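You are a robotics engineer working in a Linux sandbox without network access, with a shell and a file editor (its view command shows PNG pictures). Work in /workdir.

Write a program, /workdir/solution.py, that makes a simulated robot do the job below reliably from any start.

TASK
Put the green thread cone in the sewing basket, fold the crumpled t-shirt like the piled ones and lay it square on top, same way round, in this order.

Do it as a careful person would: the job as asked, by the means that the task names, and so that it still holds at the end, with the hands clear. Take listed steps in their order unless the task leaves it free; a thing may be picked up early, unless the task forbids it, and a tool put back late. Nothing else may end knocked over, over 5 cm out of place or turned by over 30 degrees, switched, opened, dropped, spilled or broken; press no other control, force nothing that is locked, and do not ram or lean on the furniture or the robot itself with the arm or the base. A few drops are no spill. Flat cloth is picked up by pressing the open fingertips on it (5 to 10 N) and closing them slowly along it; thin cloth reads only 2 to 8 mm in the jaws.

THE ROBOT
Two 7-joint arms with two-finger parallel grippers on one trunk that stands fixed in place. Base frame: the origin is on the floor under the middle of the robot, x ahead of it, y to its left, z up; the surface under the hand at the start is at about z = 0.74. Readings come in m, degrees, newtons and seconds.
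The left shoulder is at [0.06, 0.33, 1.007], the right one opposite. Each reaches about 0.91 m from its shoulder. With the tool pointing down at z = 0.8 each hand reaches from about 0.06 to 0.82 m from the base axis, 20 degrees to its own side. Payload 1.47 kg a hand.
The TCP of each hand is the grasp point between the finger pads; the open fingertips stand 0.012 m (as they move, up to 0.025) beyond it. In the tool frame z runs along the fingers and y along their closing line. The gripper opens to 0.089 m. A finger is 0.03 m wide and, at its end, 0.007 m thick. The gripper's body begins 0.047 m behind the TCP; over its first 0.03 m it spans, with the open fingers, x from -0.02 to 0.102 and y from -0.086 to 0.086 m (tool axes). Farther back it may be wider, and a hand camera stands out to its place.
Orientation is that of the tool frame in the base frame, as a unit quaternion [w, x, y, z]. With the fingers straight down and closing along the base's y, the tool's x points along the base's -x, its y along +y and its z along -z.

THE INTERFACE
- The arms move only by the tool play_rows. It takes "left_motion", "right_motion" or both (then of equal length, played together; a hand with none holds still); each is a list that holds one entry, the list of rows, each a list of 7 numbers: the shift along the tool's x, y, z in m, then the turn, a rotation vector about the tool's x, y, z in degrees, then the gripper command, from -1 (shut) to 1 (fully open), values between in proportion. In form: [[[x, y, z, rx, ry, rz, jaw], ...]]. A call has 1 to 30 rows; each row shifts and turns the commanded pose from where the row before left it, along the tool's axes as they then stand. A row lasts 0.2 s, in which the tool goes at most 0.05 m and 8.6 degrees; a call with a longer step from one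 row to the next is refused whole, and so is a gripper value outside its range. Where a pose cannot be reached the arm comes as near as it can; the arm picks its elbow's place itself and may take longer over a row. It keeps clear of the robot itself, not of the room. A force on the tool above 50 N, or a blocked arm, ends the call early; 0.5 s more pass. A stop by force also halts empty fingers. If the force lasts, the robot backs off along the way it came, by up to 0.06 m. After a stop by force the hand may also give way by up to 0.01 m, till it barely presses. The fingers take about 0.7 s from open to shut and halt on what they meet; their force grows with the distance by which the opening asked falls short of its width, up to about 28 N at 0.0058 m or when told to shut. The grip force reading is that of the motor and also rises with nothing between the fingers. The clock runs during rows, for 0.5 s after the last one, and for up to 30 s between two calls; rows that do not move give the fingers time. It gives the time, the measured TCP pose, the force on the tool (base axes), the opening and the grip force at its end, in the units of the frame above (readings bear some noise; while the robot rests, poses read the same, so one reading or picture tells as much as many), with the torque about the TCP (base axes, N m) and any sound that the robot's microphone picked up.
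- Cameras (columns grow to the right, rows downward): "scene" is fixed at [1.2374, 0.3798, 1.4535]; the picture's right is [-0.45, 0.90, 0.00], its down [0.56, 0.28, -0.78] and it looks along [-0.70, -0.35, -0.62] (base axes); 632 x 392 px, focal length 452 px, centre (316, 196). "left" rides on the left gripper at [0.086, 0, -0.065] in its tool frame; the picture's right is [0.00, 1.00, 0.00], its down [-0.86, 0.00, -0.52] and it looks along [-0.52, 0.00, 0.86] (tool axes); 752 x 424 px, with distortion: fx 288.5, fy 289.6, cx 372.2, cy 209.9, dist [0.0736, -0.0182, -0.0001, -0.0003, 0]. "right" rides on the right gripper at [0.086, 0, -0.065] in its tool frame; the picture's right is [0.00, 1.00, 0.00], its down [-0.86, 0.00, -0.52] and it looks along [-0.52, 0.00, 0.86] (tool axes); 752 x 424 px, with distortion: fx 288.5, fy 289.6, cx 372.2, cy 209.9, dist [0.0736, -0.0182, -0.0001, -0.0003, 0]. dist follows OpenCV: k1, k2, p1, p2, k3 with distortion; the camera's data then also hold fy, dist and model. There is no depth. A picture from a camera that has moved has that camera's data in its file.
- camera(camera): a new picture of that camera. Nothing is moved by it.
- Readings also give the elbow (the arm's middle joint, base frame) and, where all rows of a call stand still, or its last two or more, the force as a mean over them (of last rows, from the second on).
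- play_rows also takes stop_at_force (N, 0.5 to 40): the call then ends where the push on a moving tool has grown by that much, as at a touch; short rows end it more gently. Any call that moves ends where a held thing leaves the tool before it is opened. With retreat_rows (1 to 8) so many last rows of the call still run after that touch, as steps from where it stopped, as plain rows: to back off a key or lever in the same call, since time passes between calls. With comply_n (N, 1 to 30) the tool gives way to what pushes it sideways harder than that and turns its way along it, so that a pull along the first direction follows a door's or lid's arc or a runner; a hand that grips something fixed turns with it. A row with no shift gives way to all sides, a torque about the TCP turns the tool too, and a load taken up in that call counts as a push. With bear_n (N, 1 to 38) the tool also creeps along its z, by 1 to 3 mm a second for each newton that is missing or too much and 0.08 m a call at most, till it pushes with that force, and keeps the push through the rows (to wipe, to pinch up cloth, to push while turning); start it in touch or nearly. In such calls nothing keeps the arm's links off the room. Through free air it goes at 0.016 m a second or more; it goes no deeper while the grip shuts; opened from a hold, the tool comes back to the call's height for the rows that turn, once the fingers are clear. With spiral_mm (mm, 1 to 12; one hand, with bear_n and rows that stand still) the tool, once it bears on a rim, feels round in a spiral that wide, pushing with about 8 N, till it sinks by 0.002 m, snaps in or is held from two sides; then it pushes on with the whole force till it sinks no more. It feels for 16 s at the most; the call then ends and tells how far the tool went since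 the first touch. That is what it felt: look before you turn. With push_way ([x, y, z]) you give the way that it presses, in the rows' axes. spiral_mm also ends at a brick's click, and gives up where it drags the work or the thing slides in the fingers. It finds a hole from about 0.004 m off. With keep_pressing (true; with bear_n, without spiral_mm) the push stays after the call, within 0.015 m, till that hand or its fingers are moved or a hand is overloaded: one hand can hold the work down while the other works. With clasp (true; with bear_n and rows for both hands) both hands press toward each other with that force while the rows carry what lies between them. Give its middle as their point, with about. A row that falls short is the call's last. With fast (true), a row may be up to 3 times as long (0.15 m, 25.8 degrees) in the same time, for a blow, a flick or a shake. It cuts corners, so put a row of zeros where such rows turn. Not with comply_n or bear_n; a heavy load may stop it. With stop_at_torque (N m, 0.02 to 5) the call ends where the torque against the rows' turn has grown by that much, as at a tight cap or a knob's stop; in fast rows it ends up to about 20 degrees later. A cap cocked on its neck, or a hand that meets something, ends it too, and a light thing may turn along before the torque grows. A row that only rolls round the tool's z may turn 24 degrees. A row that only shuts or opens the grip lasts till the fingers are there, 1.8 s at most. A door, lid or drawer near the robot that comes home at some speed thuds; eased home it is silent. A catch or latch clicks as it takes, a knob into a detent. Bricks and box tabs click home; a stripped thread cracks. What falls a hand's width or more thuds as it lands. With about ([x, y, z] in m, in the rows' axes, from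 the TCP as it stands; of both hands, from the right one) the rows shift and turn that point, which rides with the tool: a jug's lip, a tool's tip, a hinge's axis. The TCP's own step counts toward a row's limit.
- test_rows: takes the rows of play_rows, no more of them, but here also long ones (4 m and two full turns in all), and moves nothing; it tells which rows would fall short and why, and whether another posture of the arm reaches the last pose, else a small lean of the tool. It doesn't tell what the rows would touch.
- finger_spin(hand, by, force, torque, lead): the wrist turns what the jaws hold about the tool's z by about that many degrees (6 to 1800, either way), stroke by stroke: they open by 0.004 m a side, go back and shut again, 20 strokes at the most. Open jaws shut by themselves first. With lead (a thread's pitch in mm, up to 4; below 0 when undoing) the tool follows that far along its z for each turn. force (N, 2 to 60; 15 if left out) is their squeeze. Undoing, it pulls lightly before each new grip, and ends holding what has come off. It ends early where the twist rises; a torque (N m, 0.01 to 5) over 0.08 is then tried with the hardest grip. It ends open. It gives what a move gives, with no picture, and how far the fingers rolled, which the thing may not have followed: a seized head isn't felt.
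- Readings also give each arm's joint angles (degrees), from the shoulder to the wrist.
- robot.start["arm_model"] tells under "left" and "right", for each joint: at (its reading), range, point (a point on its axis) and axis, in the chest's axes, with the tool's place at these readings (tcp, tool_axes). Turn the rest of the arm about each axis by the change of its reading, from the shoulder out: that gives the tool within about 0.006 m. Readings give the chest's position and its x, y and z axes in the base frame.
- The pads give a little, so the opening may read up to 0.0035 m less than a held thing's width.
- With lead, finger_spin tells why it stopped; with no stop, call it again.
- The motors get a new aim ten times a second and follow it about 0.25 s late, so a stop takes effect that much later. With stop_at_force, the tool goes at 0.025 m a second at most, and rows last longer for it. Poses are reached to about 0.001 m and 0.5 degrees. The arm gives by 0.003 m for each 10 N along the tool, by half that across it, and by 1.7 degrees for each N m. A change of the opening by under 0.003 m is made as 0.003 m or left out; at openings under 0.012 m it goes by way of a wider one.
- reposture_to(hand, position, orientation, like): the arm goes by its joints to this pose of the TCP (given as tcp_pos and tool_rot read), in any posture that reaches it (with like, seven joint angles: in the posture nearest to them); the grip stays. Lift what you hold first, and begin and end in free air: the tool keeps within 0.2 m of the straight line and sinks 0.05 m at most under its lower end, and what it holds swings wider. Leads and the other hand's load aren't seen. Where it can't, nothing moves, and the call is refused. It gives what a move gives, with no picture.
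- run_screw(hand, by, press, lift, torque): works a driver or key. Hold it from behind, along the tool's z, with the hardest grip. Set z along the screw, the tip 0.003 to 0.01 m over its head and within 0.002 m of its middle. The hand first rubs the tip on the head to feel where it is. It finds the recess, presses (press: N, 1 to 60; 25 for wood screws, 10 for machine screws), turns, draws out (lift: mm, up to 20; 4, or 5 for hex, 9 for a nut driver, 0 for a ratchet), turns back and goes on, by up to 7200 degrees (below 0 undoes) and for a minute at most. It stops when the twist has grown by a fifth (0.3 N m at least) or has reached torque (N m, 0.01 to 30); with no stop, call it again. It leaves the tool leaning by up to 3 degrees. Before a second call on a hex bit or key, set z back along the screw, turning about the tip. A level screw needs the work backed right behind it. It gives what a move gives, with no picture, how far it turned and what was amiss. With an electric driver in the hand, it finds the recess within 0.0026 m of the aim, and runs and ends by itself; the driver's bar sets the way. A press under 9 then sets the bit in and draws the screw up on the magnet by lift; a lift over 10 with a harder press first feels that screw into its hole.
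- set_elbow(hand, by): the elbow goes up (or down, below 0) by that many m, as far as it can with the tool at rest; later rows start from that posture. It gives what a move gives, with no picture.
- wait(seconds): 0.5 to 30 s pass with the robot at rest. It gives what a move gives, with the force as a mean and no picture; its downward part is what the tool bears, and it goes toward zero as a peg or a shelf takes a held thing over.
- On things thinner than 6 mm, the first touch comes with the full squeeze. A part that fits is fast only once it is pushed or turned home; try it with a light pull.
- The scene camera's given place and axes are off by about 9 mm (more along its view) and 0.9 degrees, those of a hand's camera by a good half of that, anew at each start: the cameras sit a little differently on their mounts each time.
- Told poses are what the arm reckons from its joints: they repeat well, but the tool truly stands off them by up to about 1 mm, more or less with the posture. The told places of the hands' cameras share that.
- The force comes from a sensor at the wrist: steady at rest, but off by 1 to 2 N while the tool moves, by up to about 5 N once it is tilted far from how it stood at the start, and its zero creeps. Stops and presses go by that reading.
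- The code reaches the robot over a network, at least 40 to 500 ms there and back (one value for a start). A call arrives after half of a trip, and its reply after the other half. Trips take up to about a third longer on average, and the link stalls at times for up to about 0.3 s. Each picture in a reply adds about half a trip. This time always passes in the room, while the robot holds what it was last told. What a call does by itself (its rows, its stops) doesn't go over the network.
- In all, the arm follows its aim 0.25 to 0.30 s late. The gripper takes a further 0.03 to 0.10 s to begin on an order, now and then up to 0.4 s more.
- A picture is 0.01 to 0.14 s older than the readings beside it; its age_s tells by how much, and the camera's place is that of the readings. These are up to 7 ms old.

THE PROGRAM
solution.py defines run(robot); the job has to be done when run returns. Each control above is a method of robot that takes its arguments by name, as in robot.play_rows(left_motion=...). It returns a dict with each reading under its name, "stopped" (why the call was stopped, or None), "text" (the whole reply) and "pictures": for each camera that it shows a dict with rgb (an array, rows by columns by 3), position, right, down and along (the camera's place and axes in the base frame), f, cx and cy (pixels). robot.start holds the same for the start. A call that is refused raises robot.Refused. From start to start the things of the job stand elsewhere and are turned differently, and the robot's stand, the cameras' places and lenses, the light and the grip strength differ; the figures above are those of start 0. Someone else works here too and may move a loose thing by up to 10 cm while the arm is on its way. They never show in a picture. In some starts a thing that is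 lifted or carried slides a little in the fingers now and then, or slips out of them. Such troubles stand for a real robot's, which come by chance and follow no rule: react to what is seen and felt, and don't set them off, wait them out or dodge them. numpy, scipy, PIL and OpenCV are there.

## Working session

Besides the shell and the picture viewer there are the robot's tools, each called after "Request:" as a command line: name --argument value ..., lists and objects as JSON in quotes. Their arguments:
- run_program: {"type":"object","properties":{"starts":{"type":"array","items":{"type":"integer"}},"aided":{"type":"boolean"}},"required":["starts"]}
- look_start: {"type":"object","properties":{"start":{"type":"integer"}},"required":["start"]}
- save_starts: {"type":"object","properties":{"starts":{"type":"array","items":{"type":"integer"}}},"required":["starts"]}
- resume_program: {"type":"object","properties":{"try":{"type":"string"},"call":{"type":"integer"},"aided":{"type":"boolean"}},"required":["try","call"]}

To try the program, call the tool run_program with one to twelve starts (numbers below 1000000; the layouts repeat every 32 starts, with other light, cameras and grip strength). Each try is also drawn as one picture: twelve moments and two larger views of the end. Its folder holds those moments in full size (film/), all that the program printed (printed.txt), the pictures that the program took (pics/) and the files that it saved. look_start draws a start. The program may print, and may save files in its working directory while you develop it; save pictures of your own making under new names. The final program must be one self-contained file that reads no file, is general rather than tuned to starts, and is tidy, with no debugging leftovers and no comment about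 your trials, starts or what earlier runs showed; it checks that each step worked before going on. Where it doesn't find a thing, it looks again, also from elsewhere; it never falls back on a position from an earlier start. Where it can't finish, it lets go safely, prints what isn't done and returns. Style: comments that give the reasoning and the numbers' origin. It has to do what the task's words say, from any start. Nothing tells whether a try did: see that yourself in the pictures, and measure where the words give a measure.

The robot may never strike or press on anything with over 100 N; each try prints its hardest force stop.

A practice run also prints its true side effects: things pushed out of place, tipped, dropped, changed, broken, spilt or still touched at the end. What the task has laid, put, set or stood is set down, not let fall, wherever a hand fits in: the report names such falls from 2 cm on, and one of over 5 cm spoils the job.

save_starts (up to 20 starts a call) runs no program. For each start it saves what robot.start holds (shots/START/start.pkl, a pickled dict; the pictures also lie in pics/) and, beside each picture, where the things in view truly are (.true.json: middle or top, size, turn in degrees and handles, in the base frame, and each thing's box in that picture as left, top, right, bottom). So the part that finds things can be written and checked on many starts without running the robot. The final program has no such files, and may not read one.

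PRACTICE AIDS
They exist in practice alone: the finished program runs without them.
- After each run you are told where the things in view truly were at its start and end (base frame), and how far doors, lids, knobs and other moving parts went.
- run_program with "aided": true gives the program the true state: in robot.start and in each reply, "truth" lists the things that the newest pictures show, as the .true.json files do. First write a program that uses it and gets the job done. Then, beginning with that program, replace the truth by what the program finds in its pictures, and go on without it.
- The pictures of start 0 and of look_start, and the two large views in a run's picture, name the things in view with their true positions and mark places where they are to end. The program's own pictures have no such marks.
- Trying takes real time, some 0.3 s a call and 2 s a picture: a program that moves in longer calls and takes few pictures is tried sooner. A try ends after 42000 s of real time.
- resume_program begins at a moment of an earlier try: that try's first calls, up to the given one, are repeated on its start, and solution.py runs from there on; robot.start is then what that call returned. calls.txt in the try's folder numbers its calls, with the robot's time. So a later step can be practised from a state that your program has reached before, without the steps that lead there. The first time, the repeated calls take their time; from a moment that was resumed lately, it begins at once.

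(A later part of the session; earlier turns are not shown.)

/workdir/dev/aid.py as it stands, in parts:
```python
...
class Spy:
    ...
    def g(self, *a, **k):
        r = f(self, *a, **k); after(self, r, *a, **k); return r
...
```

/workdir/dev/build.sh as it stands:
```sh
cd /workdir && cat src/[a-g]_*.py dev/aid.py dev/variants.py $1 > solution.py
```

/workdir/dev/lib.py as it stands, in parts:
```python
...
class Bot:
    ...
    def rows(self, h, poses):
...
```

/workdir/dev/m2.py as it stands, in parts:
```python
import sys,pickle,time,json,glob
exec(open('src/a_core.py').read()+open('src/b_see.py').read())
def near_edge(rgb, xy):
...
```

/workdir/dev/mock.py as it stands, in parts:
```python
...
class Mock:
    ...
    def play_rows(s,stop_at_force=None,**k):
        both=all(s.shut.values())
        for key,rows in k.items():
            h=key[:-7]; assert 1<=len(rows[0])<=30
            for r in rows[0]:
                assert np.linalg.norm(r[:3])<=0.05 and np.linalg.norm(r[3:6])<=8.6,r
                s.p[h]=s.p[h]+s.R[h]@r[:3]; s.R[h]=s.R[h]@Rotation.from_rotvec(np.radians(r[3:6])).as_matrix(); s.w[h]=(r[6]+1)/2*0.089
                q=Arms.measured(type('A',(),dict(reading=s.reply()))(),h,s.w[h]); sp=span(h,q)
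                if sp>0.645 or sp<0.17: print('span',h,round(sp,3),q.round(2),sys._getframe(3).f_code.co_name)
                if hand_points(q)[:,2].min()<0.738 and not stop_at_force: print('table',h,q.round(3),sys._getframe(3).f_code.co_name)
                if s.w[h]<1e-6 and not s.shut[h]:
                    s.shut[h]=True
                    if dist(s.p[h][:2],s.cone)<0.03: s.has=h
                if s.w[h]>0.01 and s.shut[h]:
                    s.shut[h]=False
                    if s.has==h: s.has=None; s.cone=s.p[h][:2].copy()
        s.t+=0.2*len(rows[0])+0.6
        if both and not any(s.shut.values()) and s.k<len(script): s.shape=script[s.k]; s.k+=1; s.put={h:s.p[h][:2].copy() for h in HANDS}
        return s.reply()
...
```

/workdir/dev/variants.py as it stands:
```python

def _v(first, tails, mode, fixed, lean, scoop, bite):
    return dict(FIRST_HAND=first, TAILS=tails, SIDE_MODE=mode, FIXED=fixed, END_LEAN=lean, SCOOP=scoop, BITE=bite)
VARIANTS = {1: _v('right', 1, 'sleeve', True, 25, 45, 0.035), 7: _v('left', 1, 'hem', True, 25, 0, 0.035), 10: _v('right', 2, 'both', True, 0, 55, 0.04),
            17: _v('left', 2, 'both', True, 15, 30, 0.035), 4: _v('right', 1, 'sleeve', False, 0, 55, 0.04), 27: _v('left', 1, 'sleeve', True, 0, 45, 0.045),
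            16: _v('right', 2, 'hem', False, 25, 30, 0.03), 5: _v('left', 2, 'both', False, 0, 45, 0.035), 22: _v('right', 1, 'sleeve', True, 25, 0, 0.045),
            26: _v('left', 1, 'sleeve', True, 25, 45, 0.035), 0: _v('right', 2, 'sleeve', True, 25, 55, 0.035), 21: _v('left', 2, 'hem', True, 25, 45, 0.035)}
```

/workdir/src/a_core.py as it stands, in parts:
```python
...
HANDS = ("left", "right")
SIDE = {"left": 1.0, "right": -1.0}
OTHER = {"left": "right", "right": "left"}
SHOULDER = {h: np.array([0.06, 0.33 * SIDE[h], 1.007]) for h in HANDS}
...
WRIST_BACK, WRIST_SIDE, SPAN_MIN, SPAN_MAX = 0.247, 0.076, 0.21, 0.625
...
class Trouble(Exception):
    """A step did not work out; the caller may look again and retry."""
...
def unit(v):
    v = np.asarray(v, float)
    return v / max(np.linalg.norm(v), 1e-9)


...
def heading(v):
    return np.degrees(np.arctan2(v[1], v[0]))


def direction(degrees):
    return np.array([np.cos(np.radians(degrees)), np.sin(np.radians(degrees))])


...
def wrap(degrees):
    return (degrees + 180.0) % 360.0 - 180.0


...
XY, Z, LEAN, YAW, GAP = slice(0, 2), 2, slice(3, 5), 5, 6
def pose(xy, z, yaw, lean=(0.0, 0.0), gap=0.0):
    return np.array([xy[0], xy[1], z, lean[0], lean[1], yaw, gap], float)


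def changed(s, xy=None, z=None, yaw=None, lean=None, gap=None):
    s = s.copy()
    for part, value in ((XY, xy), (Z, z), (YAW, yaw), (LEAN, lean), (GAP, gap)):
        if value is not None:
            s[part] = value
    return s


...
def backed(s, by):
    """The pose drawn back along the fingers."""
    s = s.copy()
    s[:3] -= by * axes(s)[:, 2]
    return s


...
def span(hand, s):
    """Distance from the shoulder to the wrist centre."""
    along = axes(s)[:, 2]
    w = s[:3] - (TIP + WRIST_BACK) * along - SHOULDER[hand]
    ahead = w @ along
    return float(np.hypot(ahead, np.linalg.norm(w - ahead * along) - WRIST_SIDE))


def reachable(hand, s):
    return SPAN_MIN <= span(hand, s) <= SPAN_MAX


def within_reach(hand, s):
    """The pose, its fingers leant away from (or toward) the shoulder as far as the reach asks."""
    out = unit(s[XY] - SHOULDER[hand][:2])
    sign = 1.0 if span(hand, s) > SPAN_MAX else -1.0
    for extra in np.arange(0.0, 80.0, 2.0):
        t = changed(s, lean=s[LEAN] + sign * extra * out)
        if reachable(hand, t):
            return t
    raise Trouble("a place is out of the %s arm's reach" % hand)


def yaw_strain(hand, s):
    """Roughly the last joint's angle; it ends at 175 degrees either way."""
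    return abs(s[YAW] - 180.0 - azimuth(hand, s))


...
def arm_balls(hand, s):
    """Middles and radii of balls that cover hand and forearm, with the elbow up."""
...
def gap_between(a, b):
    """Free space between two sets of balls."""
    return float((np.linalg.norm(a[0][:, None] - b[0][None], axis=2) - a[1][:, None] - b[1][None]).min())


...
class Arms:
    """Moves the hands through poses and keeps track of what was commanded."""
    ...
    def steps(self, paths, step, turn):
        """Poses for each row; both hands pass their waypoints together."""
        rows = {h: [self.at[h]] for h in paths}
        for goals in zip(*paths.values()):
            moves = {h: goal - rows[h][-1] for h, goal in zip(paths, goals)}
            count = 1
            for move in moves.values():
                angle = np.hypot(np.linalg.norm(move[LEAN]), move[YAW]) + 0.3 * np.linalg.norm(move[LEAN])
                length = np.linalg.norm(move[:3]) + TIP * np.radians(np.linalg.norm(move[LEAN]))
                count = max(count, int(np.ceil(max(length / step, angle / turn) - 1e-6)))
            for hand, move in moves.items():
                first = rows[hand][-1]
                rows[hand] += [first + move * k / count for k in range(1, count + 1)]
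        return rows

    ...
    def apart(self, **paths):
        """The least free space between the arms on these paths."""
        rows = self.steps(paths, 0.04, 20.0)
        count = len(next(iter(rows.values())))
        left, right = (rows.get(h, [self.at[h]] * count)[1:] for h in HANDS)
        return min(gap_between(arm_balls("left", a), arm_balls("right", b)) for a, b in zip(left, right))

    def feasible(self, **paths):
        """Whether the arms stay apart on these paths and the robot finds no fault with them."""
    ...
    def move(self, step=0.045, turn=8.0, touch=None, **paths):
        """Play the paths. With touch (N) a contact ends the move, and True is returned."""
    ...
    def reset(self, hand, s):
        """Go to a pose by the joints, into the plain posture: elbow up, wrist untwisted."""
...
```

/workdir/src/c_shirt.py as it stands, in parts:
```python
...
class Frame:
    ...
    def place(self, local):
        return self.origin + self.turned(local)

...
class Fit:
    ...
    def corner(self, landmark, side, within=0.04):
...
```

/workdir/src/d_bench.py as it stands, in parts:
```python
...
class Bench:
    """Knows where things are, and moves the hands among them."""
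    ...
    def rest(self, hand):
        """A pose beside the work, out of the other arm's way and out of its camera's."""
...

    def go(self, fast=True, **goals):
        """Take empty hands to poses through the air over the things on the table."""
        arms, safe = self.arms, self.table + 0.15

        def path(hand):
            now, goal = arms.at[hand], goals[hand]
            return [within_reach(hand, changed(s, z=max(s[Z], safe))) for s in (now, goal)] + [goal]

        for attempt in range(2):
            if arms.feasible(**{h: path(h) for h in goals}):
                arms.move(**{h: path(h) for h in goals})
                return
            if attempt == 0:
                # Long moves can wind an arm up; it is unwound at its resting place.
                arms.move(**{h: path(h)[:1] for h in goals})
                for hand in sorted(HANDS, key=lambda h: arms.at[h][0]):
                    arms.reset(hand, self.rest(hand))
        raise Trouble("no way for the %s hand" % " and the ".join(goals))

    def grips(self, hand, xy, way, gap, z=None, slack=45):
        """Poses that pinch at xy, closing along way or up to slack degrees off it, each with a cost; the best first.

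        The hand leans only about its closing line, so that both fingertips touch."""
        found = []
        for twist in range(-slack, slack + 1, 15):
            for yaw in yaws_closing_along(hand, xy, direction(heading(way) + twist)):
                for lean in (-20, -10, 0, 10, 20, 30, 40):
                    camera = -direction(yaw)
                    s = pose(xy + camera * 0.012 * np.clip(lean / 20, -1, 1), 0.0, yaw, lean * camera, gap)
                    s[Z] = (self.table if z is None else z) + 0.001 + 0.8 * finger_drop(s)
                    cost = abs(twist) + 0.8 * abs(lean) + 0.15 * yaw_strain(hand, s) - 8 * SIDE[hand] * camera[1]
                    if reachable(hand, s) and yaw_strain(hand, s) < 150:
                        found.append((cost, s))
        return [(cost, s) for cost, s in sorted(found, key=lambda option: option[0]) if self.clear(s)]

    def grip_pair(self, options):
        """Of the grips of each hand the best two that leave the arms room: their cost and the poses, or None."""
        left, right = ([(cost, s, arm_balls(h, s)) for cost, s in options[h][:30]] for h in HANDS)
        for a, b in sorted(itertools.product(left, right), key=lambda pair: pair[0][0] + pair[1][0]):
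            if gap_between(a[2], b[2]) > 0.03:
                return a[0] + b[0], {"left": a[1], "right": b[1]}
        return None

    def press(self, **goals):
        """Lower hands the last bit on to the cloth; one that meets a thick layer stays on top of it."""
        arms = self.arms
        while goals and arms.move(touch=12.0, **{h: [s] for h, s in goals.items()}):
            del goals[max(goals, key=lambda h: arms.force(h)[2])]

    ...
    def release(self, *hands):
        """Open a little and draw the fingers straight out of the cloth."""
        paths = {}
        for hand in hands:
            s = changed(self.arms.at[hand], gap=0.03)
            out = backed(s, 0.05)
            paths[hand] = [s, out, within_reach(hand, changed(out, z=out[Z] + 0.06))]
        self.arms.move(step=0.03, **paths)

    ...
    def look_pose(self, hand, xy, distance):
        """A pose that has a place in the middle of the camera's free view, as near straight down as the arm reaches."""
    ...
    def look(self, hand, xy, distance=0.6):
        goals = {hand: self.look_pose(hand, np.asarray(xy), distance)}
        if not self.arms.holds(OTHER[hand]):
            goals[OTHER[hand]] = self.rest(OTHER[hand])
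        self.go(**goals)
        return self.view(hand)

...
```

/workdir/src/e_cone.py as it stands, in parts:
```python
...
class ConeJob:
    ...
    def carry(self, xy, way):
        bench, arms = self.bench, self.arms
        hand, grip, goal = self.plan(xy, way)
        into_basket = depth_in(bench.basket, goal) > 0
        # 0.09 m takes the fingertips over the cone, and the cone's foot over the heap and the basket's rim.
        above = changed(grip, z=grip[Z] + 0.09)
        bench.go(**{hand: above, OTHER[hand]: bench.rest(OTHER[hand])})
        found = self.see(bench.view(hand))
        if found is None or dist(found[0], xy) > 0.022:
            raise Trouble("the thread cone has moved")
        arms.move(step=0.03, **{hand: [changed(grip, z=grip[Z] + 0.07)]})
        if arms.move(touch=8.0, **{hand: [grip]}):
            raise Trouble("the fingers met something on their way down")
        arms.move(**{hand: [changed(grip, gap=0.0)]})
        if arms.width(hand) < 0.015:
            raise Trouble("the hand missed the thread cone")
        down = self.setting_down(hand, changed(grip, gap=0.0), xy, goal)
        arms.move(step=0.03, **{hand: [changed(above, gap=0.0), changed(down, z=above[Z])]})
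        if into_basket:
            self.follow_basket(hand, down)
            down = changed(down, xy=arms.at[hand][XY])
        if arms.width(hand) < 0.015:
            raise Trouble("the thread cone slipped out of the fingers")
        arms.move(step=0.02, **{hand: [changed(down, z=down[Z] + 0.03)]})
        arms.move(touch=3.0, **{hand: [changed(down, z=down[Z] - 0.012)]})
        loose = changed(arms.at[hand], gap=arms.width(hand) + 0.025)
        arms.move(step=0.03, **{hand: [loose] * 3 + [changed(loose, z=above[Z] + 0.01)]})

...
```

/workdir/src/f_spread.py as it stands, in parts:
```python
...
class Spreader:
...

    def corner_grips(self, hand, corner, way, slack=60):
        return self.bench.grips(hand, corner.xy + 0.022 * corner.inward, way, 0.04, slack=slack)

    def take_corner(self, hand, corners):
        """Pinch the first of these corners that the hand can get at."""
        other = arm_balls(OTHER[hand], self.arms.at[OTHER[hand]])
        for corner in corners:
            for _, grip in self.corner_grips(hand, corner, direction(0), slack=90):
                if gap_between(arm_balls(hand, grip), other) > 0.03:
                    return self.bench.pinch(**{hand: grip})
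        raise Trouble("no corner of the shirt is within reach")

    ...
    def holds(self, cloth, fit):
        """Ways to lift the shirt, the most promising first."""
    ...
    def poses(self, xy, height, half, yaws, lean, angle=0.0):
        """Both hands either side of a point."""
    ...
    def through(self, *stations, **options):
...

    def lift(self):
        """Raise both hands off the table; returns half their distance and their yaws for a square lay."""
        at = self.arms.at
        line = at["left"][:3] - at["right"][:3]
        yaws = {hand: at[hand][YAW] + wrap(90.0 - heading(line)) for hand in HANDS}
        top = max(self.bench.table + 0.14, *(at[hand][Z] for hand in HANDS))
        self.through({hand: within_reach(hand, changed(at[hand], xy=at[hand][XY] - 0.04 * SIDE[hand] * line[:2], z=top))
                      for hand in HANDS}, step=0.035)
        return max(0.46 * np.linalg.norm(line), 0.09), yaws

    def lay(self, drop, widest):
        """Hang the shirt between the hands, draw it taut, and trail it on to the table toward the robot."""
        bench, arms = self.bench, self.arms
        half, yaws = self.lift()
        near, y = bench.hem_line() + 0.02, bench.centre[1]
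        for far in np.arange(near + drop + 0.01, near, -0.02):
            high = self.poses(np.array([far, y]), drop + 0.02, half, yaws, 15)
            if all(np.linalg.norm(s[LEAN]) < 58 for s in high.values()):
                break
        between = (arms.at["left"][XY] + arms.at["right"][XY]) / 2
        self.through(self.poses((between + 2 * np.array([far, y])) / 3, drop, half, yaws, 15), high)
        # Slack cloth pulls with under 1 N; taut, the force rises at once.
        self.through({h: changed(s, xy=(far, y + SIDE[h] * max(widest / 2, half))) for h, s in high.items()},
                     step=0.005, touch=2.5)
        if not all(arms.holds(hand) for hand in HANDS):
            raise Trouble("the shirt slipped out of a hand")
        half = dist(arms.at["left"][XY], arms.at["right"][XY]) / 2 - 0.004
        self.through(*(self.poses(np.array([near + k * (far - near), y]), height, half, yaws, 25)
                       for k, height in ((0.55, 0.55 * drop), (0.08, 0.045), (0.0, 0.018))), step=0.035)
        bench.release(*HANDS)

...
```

```bash
cd /workdir && python3 - <<'EOF'
s=open('src/d_bench.py').read()
i=s.index('    def go(self'); j=s.index('    def grips(self')
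s=s[:i]+'''    def routes(self, goals):
        """Ways to the goals over the things on the table: both hands at once, one after the other, or by way of rest."""
        def raised(poses):
            return {h: within_reach(h, changed(s, z=max(s[Z], self.table + 0.15))) for h, s in poses.items()}

        start, above = raised({h: self.arms.at[h] for h in goals}), raised(goals)
        resting = {h: self.rest(h) for h in goals}
        for before in ([start], [start, resting]):
            for first in (None, *goals):
                halfway = [{**before[-1], first: above[first]}] if first else []
                yield {h: [poses[h] for poses in before + halfway + [above, goals]] for h in goals}

    def go(self, **goals):
        """Take empty hands to poses."""
        arms = self.arms
        for attempt in range(2):
            for paths in self.routes(goals):
                if arms.feasible(**paths):
                    arms.move(**paths)
                    return
            if attempt == 0:
                # Long moves can wind an arm up; it is unwound at its resting place.
                arms.move(**{h: path[:1] for h, path in paths.items()})
                for hand in HANDS:
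                    if not arms.holds(hand):
                        arms.reset(hand, self.rest(hand))
        raise Trouble("no way for the %s hand" % " and the ".join(goals))

'''+s[j:]
s=s.replace("out = backed(s, 0.05)\n","out = within_reach(hand, backed(s, 0.05))\n")
open('src/d_bench.py','w').write(s)
s=open('src/a_core.py').read()
s=s.replace('''    for extra in np.arange(0.0, 80.0, 2.0):
        t = changed(s, lean=s[LEAN] + sign * extra * out)
        if reachable(hand, t):
            return t
    raise Trouble("a place is out of the %s arm's reach" % hand)
''','''    for extra in np.arange(0.0, 80.0, 2.0):
        t = changed(s, lean=s[LEAN] + sign * extra * out)
        if reachable(hand, t):
            return t
    raise Trouble("a place is out of the %s arm's reach" % hand)


def far_out(hand, xy, z):
    """Whether a hand would have to lean by more than about 55 degrees to get to a place."""
    return span(hand, pose(xy, z, 180.0, 55 * unit(xy - SHOULDER[hand][:2]))) > SPAN_MAX - 0.005
''')
s=s.replace('''            moves = {h: goal - rows[h][-1] for h, goal in zip(paths, goals)}
''','''            moves = {h: goal - rows[h][-1] for h, goal in zip(paths, goals)}
''')
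open('src/a_core.py','w').write(s)
s=open('src/f_spread.py').read()
s=s.replace('''        for far in np.arange(near + drop + 0.01, near, -0.02):
            high = self.poses(np.array([far, y]), drop + 0.02, half, yaws, 15)
            if all(np.linalg.norm(s[LEAN]) < 58 for s in high.values()):
                break
''','''        far = near + drop + 0.01
        while any(far_out(h, np.array([far, y + SIDE[h] * half]), bench.table + drop + 0.02) for h in HANDS):
            far -= 0.01
        high = self.poses(np.array([far, y]), drop + 0.02, half, yaws, 15)
''')
open('src/f_spread.py','w').write(s)
EOF
sh dev/build.sh; for n in $(seq 0 31); do python3 dev/mock.py $n 2>&1 | tail -3 | cut -c1-230; done
```

```text
0 time 324 calls 183 []
1 time 298 calls 173 []
2 time 335 calls 191 ['no way for the left and the right hand go pinch take']
Not done: the thread cone is not in the basket
3 time 207 calls 129 ['no way for the left and the right hand go carry run', 'no way for the left and the right hand go carry run', 'no way for the left and the right hand go carry run', 'no way for the left and the right hand go 
4 time 328 calls 190 ['no way for the left and the right hand go pinch take']
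Not done: an edge of the shirt is out of reach
5 time 220 calls 132 ['an edge of the shirt is out of reach fold_over fold_side run']
6 time 334 calls 190 ['no way for the left and the right hand go pinch take']
7 time 299 calls 173 []
8 time 330 calls 190 ['no way for the left and the right hand go pinch take']
9 time 297 calls 173 []
10 time 296 calls 160 []
11 time 330 calls 190 ['no way for the left and the right hand go pinch take']
12 time 331 calls 190 ['no way for the left and the right hand go pinch take']
13 time 300 calls 173 []
14 time 303 calls 173 []
15 time 298 calls 173 []
16 time 313 calls 181 []
Not done: the thread cone is not in the basket
17 time 205 calls 129 ['no way for the left and the right hand go carry run', 'no way for the left and the right hand go carry run', 'no way for the left and the right hand go carry run', 'no way for the left and the right hand go
18 time 334 calls 192 ['no way for the left and the right hand go pinch take']
19 time 334 calls 190 ['no way for the left and the right hand go pinch take']
20 time 331 calls 190 ['no way for the left and the right hand go pinch take']
21 time 390 calls 220 ['no way for the left and the right hand go pinch take']
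22 time 335 calls 190 ['no way for the left and the right hand go pinch take']
23 time 332 calls 190 ['no way for the left and the right hand go pinch take']
24 time 306 calls 175 []
25 time 334 calls 190 ['no way for the left and the right hand go pinch take']
Not done: an edge of the shirt is out of reach
26 time 238 calls 139 ['the hem could not be taken the other way round change_hands run run', 'an edge of the shirt is out of reach fold_over fold_side run']
27 time 333 calls 190 ['no way for the left and the right hand go pinch take']
28 time 301 calls 173 []
Not done: the thread cone is not in the basket
29 time 209 calls 129 ['no way for the left and the right hand go carry run', 'no way for the left and the right hand go carry run', 'no way for the left and the right hand go carry run', 'no way for the left and the right hand go
30 time 332 calls 190 ['no way for the left and the right hand go pinch take']
31 time 336 calls 191 ['no way for the left and the right hand go pinch take']
```

```bash
cd /workdir && python3 - <<'EOF'
s=open('src/d_bench.py').read()
s=s.replace('''    def routes(self, goals):''','''    def go_alone(self, hand, goal):
        """Take one hand to a pose, and the other to rest: farther out than usual if the first needs the room."""
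        other, busy = OTHER[hand], arm_balls(hand, goal)
        aside = self.rest(other)
        for _ in range(4):
            if gap_between(busy, arm_balls(other, aside)) < 0.08:
                aside[XY] += (-0.02, 0.05 * SIDE[other])
        self.go(**{hand: goal, other: aside})

    def routes(self, goals):''')
s=s.replace('''        goals = {hand: self.look_pose(hand, np.asarray(xy), distance)}
        if not self.arms.holds(OTHER[hand]):
            goals[OTHER[hand]] = self.rest(OTHER[hand])
        self.go(**goals)
''','''        goal = self.look_pose(hand, np.asarray(xy), distance)
        if self.arms.holds(OTHER[hand]):
            self.go(**{hand: goal})
        else:
            self.go_alone(hand, goal)
''')
open('src/d_bench.py','w').write(s)
s=open('src/e_cone.py').read()
s=s.replace("bench.go(**{hand: above, OTHER[hand]: bench.rest(OTHER[hand])})","bench.go_alone(hand, above)")
open('src/e_cone.py','w').write(s)
EOF
cat > dev/dbg.py <<'EOF'
_go=Bench.go
def go(self,**g):
    try: _go(self,**g)
    except Trouble:
        print({h:s.round(2).tolist() for h,s in g.items()})
        p=next(self.routes(g)); print([round(gap_between(arm_balls('left',a),arm_balls('right',b)),3) for a,b in zip(p['left'],p['right'])],[round(self.arms.apart(**p),3) for p in self.routes(g)]); raise
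Bench.go=go
EOF
sh dev/build.sh dev/dbg.py; for n in 2 3 4 6 8 17 29; do python3 dev/mock.py $n 2>&1 | tail -3 | cut -c1-230; done
```

```text
{'left': [0.64, 0.02, 0.76, 0.0, -0.0, 168.57, 0.04], 'right': [0.44, 0.06, 0.77, 29.41, -5.94, 168.57, 0.04]}
[0.528, -0.004, 0.032] [-0.004, -0.004, -0.004, -0.004, -0.004, -0.004]
2 time 335 calls 191 ['no way for the left and the right hand go go pinch']
3 time 301 calls 173 []
{'left': [0.39, -0.03, 0.77, 19.72, 3.36, 189.66, 0.04], 'right': [0.6, 0.01, 0.76, 0.0, 0.0, 189.66, 0.04]}
[0.526, 0.001, 0.029] [0.001, 0.001, 0.001, 0.001, 0.001, 0.001]
4 time 329 calls 190 ['no way for the left and the right hand go go pinch']
{'left': [0.39, -0.02, 0.77, 19.71, 3.42, 189.83, 0.04], 'right': [0.61, 0.02, 0.76, 0.0, 0.0, 189.83, 0.04]}
[0.526, 0.003, 0.029] [0.003, 0.003, 0.003, 0.003, 0.003, 0.003]
6 time 334 calls 190 ['no way for the left and the right hand go go pinch']
{'left': [0.6, 0.02, 0.76, 0.0, -0.0, 169.47, 0.04], 'right': [0.4, 0.06, 0.77, 19.66, -3.66, 169.47, 0.04]}
[0.528, -0.009, 0.025] [-0.009, -0.009, -0.009, -0.009, -0.009, -0.009]
8 time 330 calls 190 ['no way for the left and the right hand go go pinch']
Not done: an edge of the shirt is out of reach
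17 time 211 calls 127 ['an edge of the shirt is out of reach fold_over fold_side run']
{'left': [0.59, 0.06, 0.76, -9.81, 1.94, 168.81, 0.04], 'right': [0.4, 0.1, 0.77, 19.62, -3.88, 168.81, 0.04]}
[0.533, -0.016, 0.026] [-0.016, -0.016, -0.016, -0.016, -0.016, -0.016]
29 time 338 calls 190 ['no way for the left and the right hand go go pinch']
```

```bash
cd /workdir && python3 - <<'EOF'
s=open('src/d_bench.py').read()
i=s.index('    def grip_pair(self'); j=s.index('    def press(self')
s=s[:i]+'''    def grip_pair(self, options):
        """The best two grips that leave the arms room, also when lifted: their cost and the poses, or None."""
        def entry(hand, cost, s):
            return cost, s, arm_balls(hand, s), arm_balls(hand, within_reach(hand, changed(s, z=self.table + 0.15)))

        left, right = ([entry(hand, *option) for option in options[hand][:50]] for hand in HANDS)
        for a, b in sorted(itertools.product(left, right), key=lambda pair: pair[0][0] + pair[1][0]):
            if gap_between(a[2], b[2]) > 0.025 and gap_between(a[3], b[3]) > 0.02:
                return a[0] + b[0], {"left": a[1], "right": b[1]}
        return None

'''+s[j:]
open('src/d_bench.py','w').write(s)
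s=open('src/f_spread.py').read()
s=s.replace('''    def corner_grips(self, hand, corner, way, slack=60):
        return self.bench.grips(hand, corner.xy + 0.022 * corner.inward, way, 0.04, slack=slack)''','''    def corner_grips(self, hand, corner, way):
        return self.bench.grips(hand, corner.xy + 0.022 * corner.inward, way, 0.04, slack=90)''')
s=s.replace("self.corner_grips(hand, corner, direction(0), slack=90)","self.corner_grips(hand, corner, direction(0))")
open('src/f_spread.py','w').write(s)
s=open('dev/mock.py').read()
s=s.replace("        s.t+=0.2*len(rows[0])+0.6\n","        s.t+=0.2*len(rows[0])+0.6\n")
open('dev/mock.py','w').write(s)
open('dev/dbg.py','a').write('''
_mv=Arms.move
def mv(self,step=0.045,turn=8.0,touch=None,**p):
    g=self.apart(**p)
    if g<0: print('close %.3f'%g,sys._getframe(1).f_code.co_name,sys._getframe(2).f_code.co_name,sys._getframe(2).f_lineno)
    return _mv(self,step,turn,touch,**p)
Arms.move=mv
''')
EOF
sh dev/build.sh dev/dbg.py; for n in $(seq 0 31); do python3 dev/mock.py $n 2>&1 | tail -4 | cut -c1-200; done
```

```text
close -0.009 through lay 1175
0 time 325 calls 183 []
close -0.014 through lay 1175
1 time 298 calls 173 []
close -0.008 through lay 1175
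2 time 303 calls 174 []
close -0.014 through lay 1175
3 time 301 calls 173 []
close -0.006 through lay 1175
4 time 297 calls 173 []
close -0.007 through lay 1175
Not done: an edge of the shirt is out of reach
5 time 220 calls 132 ['an edge of the shirt is out of reach fold_over fold_side run']
close -0.004 through lay 1175
6 time 302 calls 173 []
close -0.006 through lay 1175
7 time 299 calls 173 []
close -0.004 through lay 1175
8 time 297 calls 173 []
close -0.008 through lay 1175
9 time 297 calls 173 []
close -0.014 through lay 1175
10 time 296 calls 160 []
close -0.006 through lay 1175
11 time 298 calls 173 []
close -0.006 through lay 1175
12 time 298 calls 173 []
close -0.014 through lay 1175
13 time 300 calls 173 []
close -0.004 through lay 1175
14 time 303 calls 173 []
close -0.014 through lay 1175
15 time 298 calls 173 []
close -0.008 through lay 1175
16 time 313 calls 181 []
close -0.009 through lay 1175
Not done: an edge of the shirt is out of reach
17 time 211 calls 127 ['an edge of the shirt is out of reach fold_over fold_side run']
close -0.002 through lay 1175
18 time 302 calls 175 []
19 time 303 calls 173 []
close -0.006 through lay 1175
20 time 299 calls 173 []
close -0.004 through lay 1175
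21 time 340 calls 195 []
22 time 303 calls 173 []
close -0.006 through lay 1175
23 time 299 calls 173 []
close -0.006 through lay 1175
24 time 306 calls 175 []
close -0.004 through lay 1175
25 time 302 calls 173 []
close -0.001 let_go run 1225
Not done: an edge of the shirt is out of reach
26 time 238 calls 139 ['the hem could not be taken the other way round change_hands run run', 'an edge of the shirt is out of reach fold_over fold_side run']
27 time 301 calls 173 []
close -0.005 through lay 1175
28 time 301 calls 173 []
29 time 305 calls 173 []
30 time 300 calls 173 []
31 time 304 calls 174 []
```

```bash
cd /workdir && python3 - <<'EOF'
s=open('src/f_spread.py').read()
s=s.replace('''        yaws = {hand: at[hand][YAW] + wrap(90.0 - heading(line)) for hand in HANDS}
        top = max(self.bench.table + 0.14, *(at[hand][Z] for hand in HANDS))
        self.through({hand: within_reach(hand, changed(at[hand], xy=at[hand][XY] - 0.04 * SIDE[hand] * line[:2], z=top))
                      for hand in HANDS}, step=0.035)
        return max(0.46 * np.linalg.norm(line), 0.09), yaws
''','''        angle, half = wrap(heading(line) - 90.0), max(0.46 * np.linalg.norm(line), 0.09)
        yaws = {hand: at[hand][YAW] - angle for hand in HANDS}
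        top = max(self.bench.table + 0.13, *(at[hand][Z] for hand in HANDS))
        stations = [{hand: within_reach(hand, changed(at[hand], xy=at[hand][XY] - 0.04 * SIDE[hand] * line[:2], z=top))
                     for hand in HANDS}]
        if abs(angle) > 45:
            # With one hand behind the other, they come side by side before they go higher.
            stations.append(self.poses(at["right"][XY] + line[:2] / 2, 0.16, half, yaws, 0, 35 * np.sign(angle)))
        self.through(*stations, step=0.035)
        return half, yaws
''')
open('src/f_spread.py','w').write(s)
s=open('dev/variants.py').read()
s=s.replace("17: _v('left', 2, 'both'","13: _v('left', 2, 'both'").replace("5: _v('left', 2, 'both'","3: _v('left', 2, 'both'")
open('dev/variants.py','w').write(s)
EOF
sh dev/build.sh dev/dbg.py; for n in 1 7 10 13 4 27 16 3 22 26 0 21; do python3 dev/mock.py $n 2>&1 | tail -4 | cut -c1-200; done; sh dev/build.sh
```

```text
1 time 299 calls 173 []
7 time 300 calls 173 []
10 time 297 calls 160 []
13 time 299 calls 161 []
4 time 298 calls 173 []
27 time 302 calls 173 []
16 time 314 calls 181 []
3 time 290 calls 160 []
22 time 304 calls 173 []
close -0.001 let_go run 1230
Not done: an edge of the shirt is out of reach
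26 time 239 calls 139 ['the hem could not be taken the other way round change_hands run run', 'an edge of the shirt is out of reach fold_over fold_side run']
0 time 326 calls 183 []
21 time 342 calls 195 []
```

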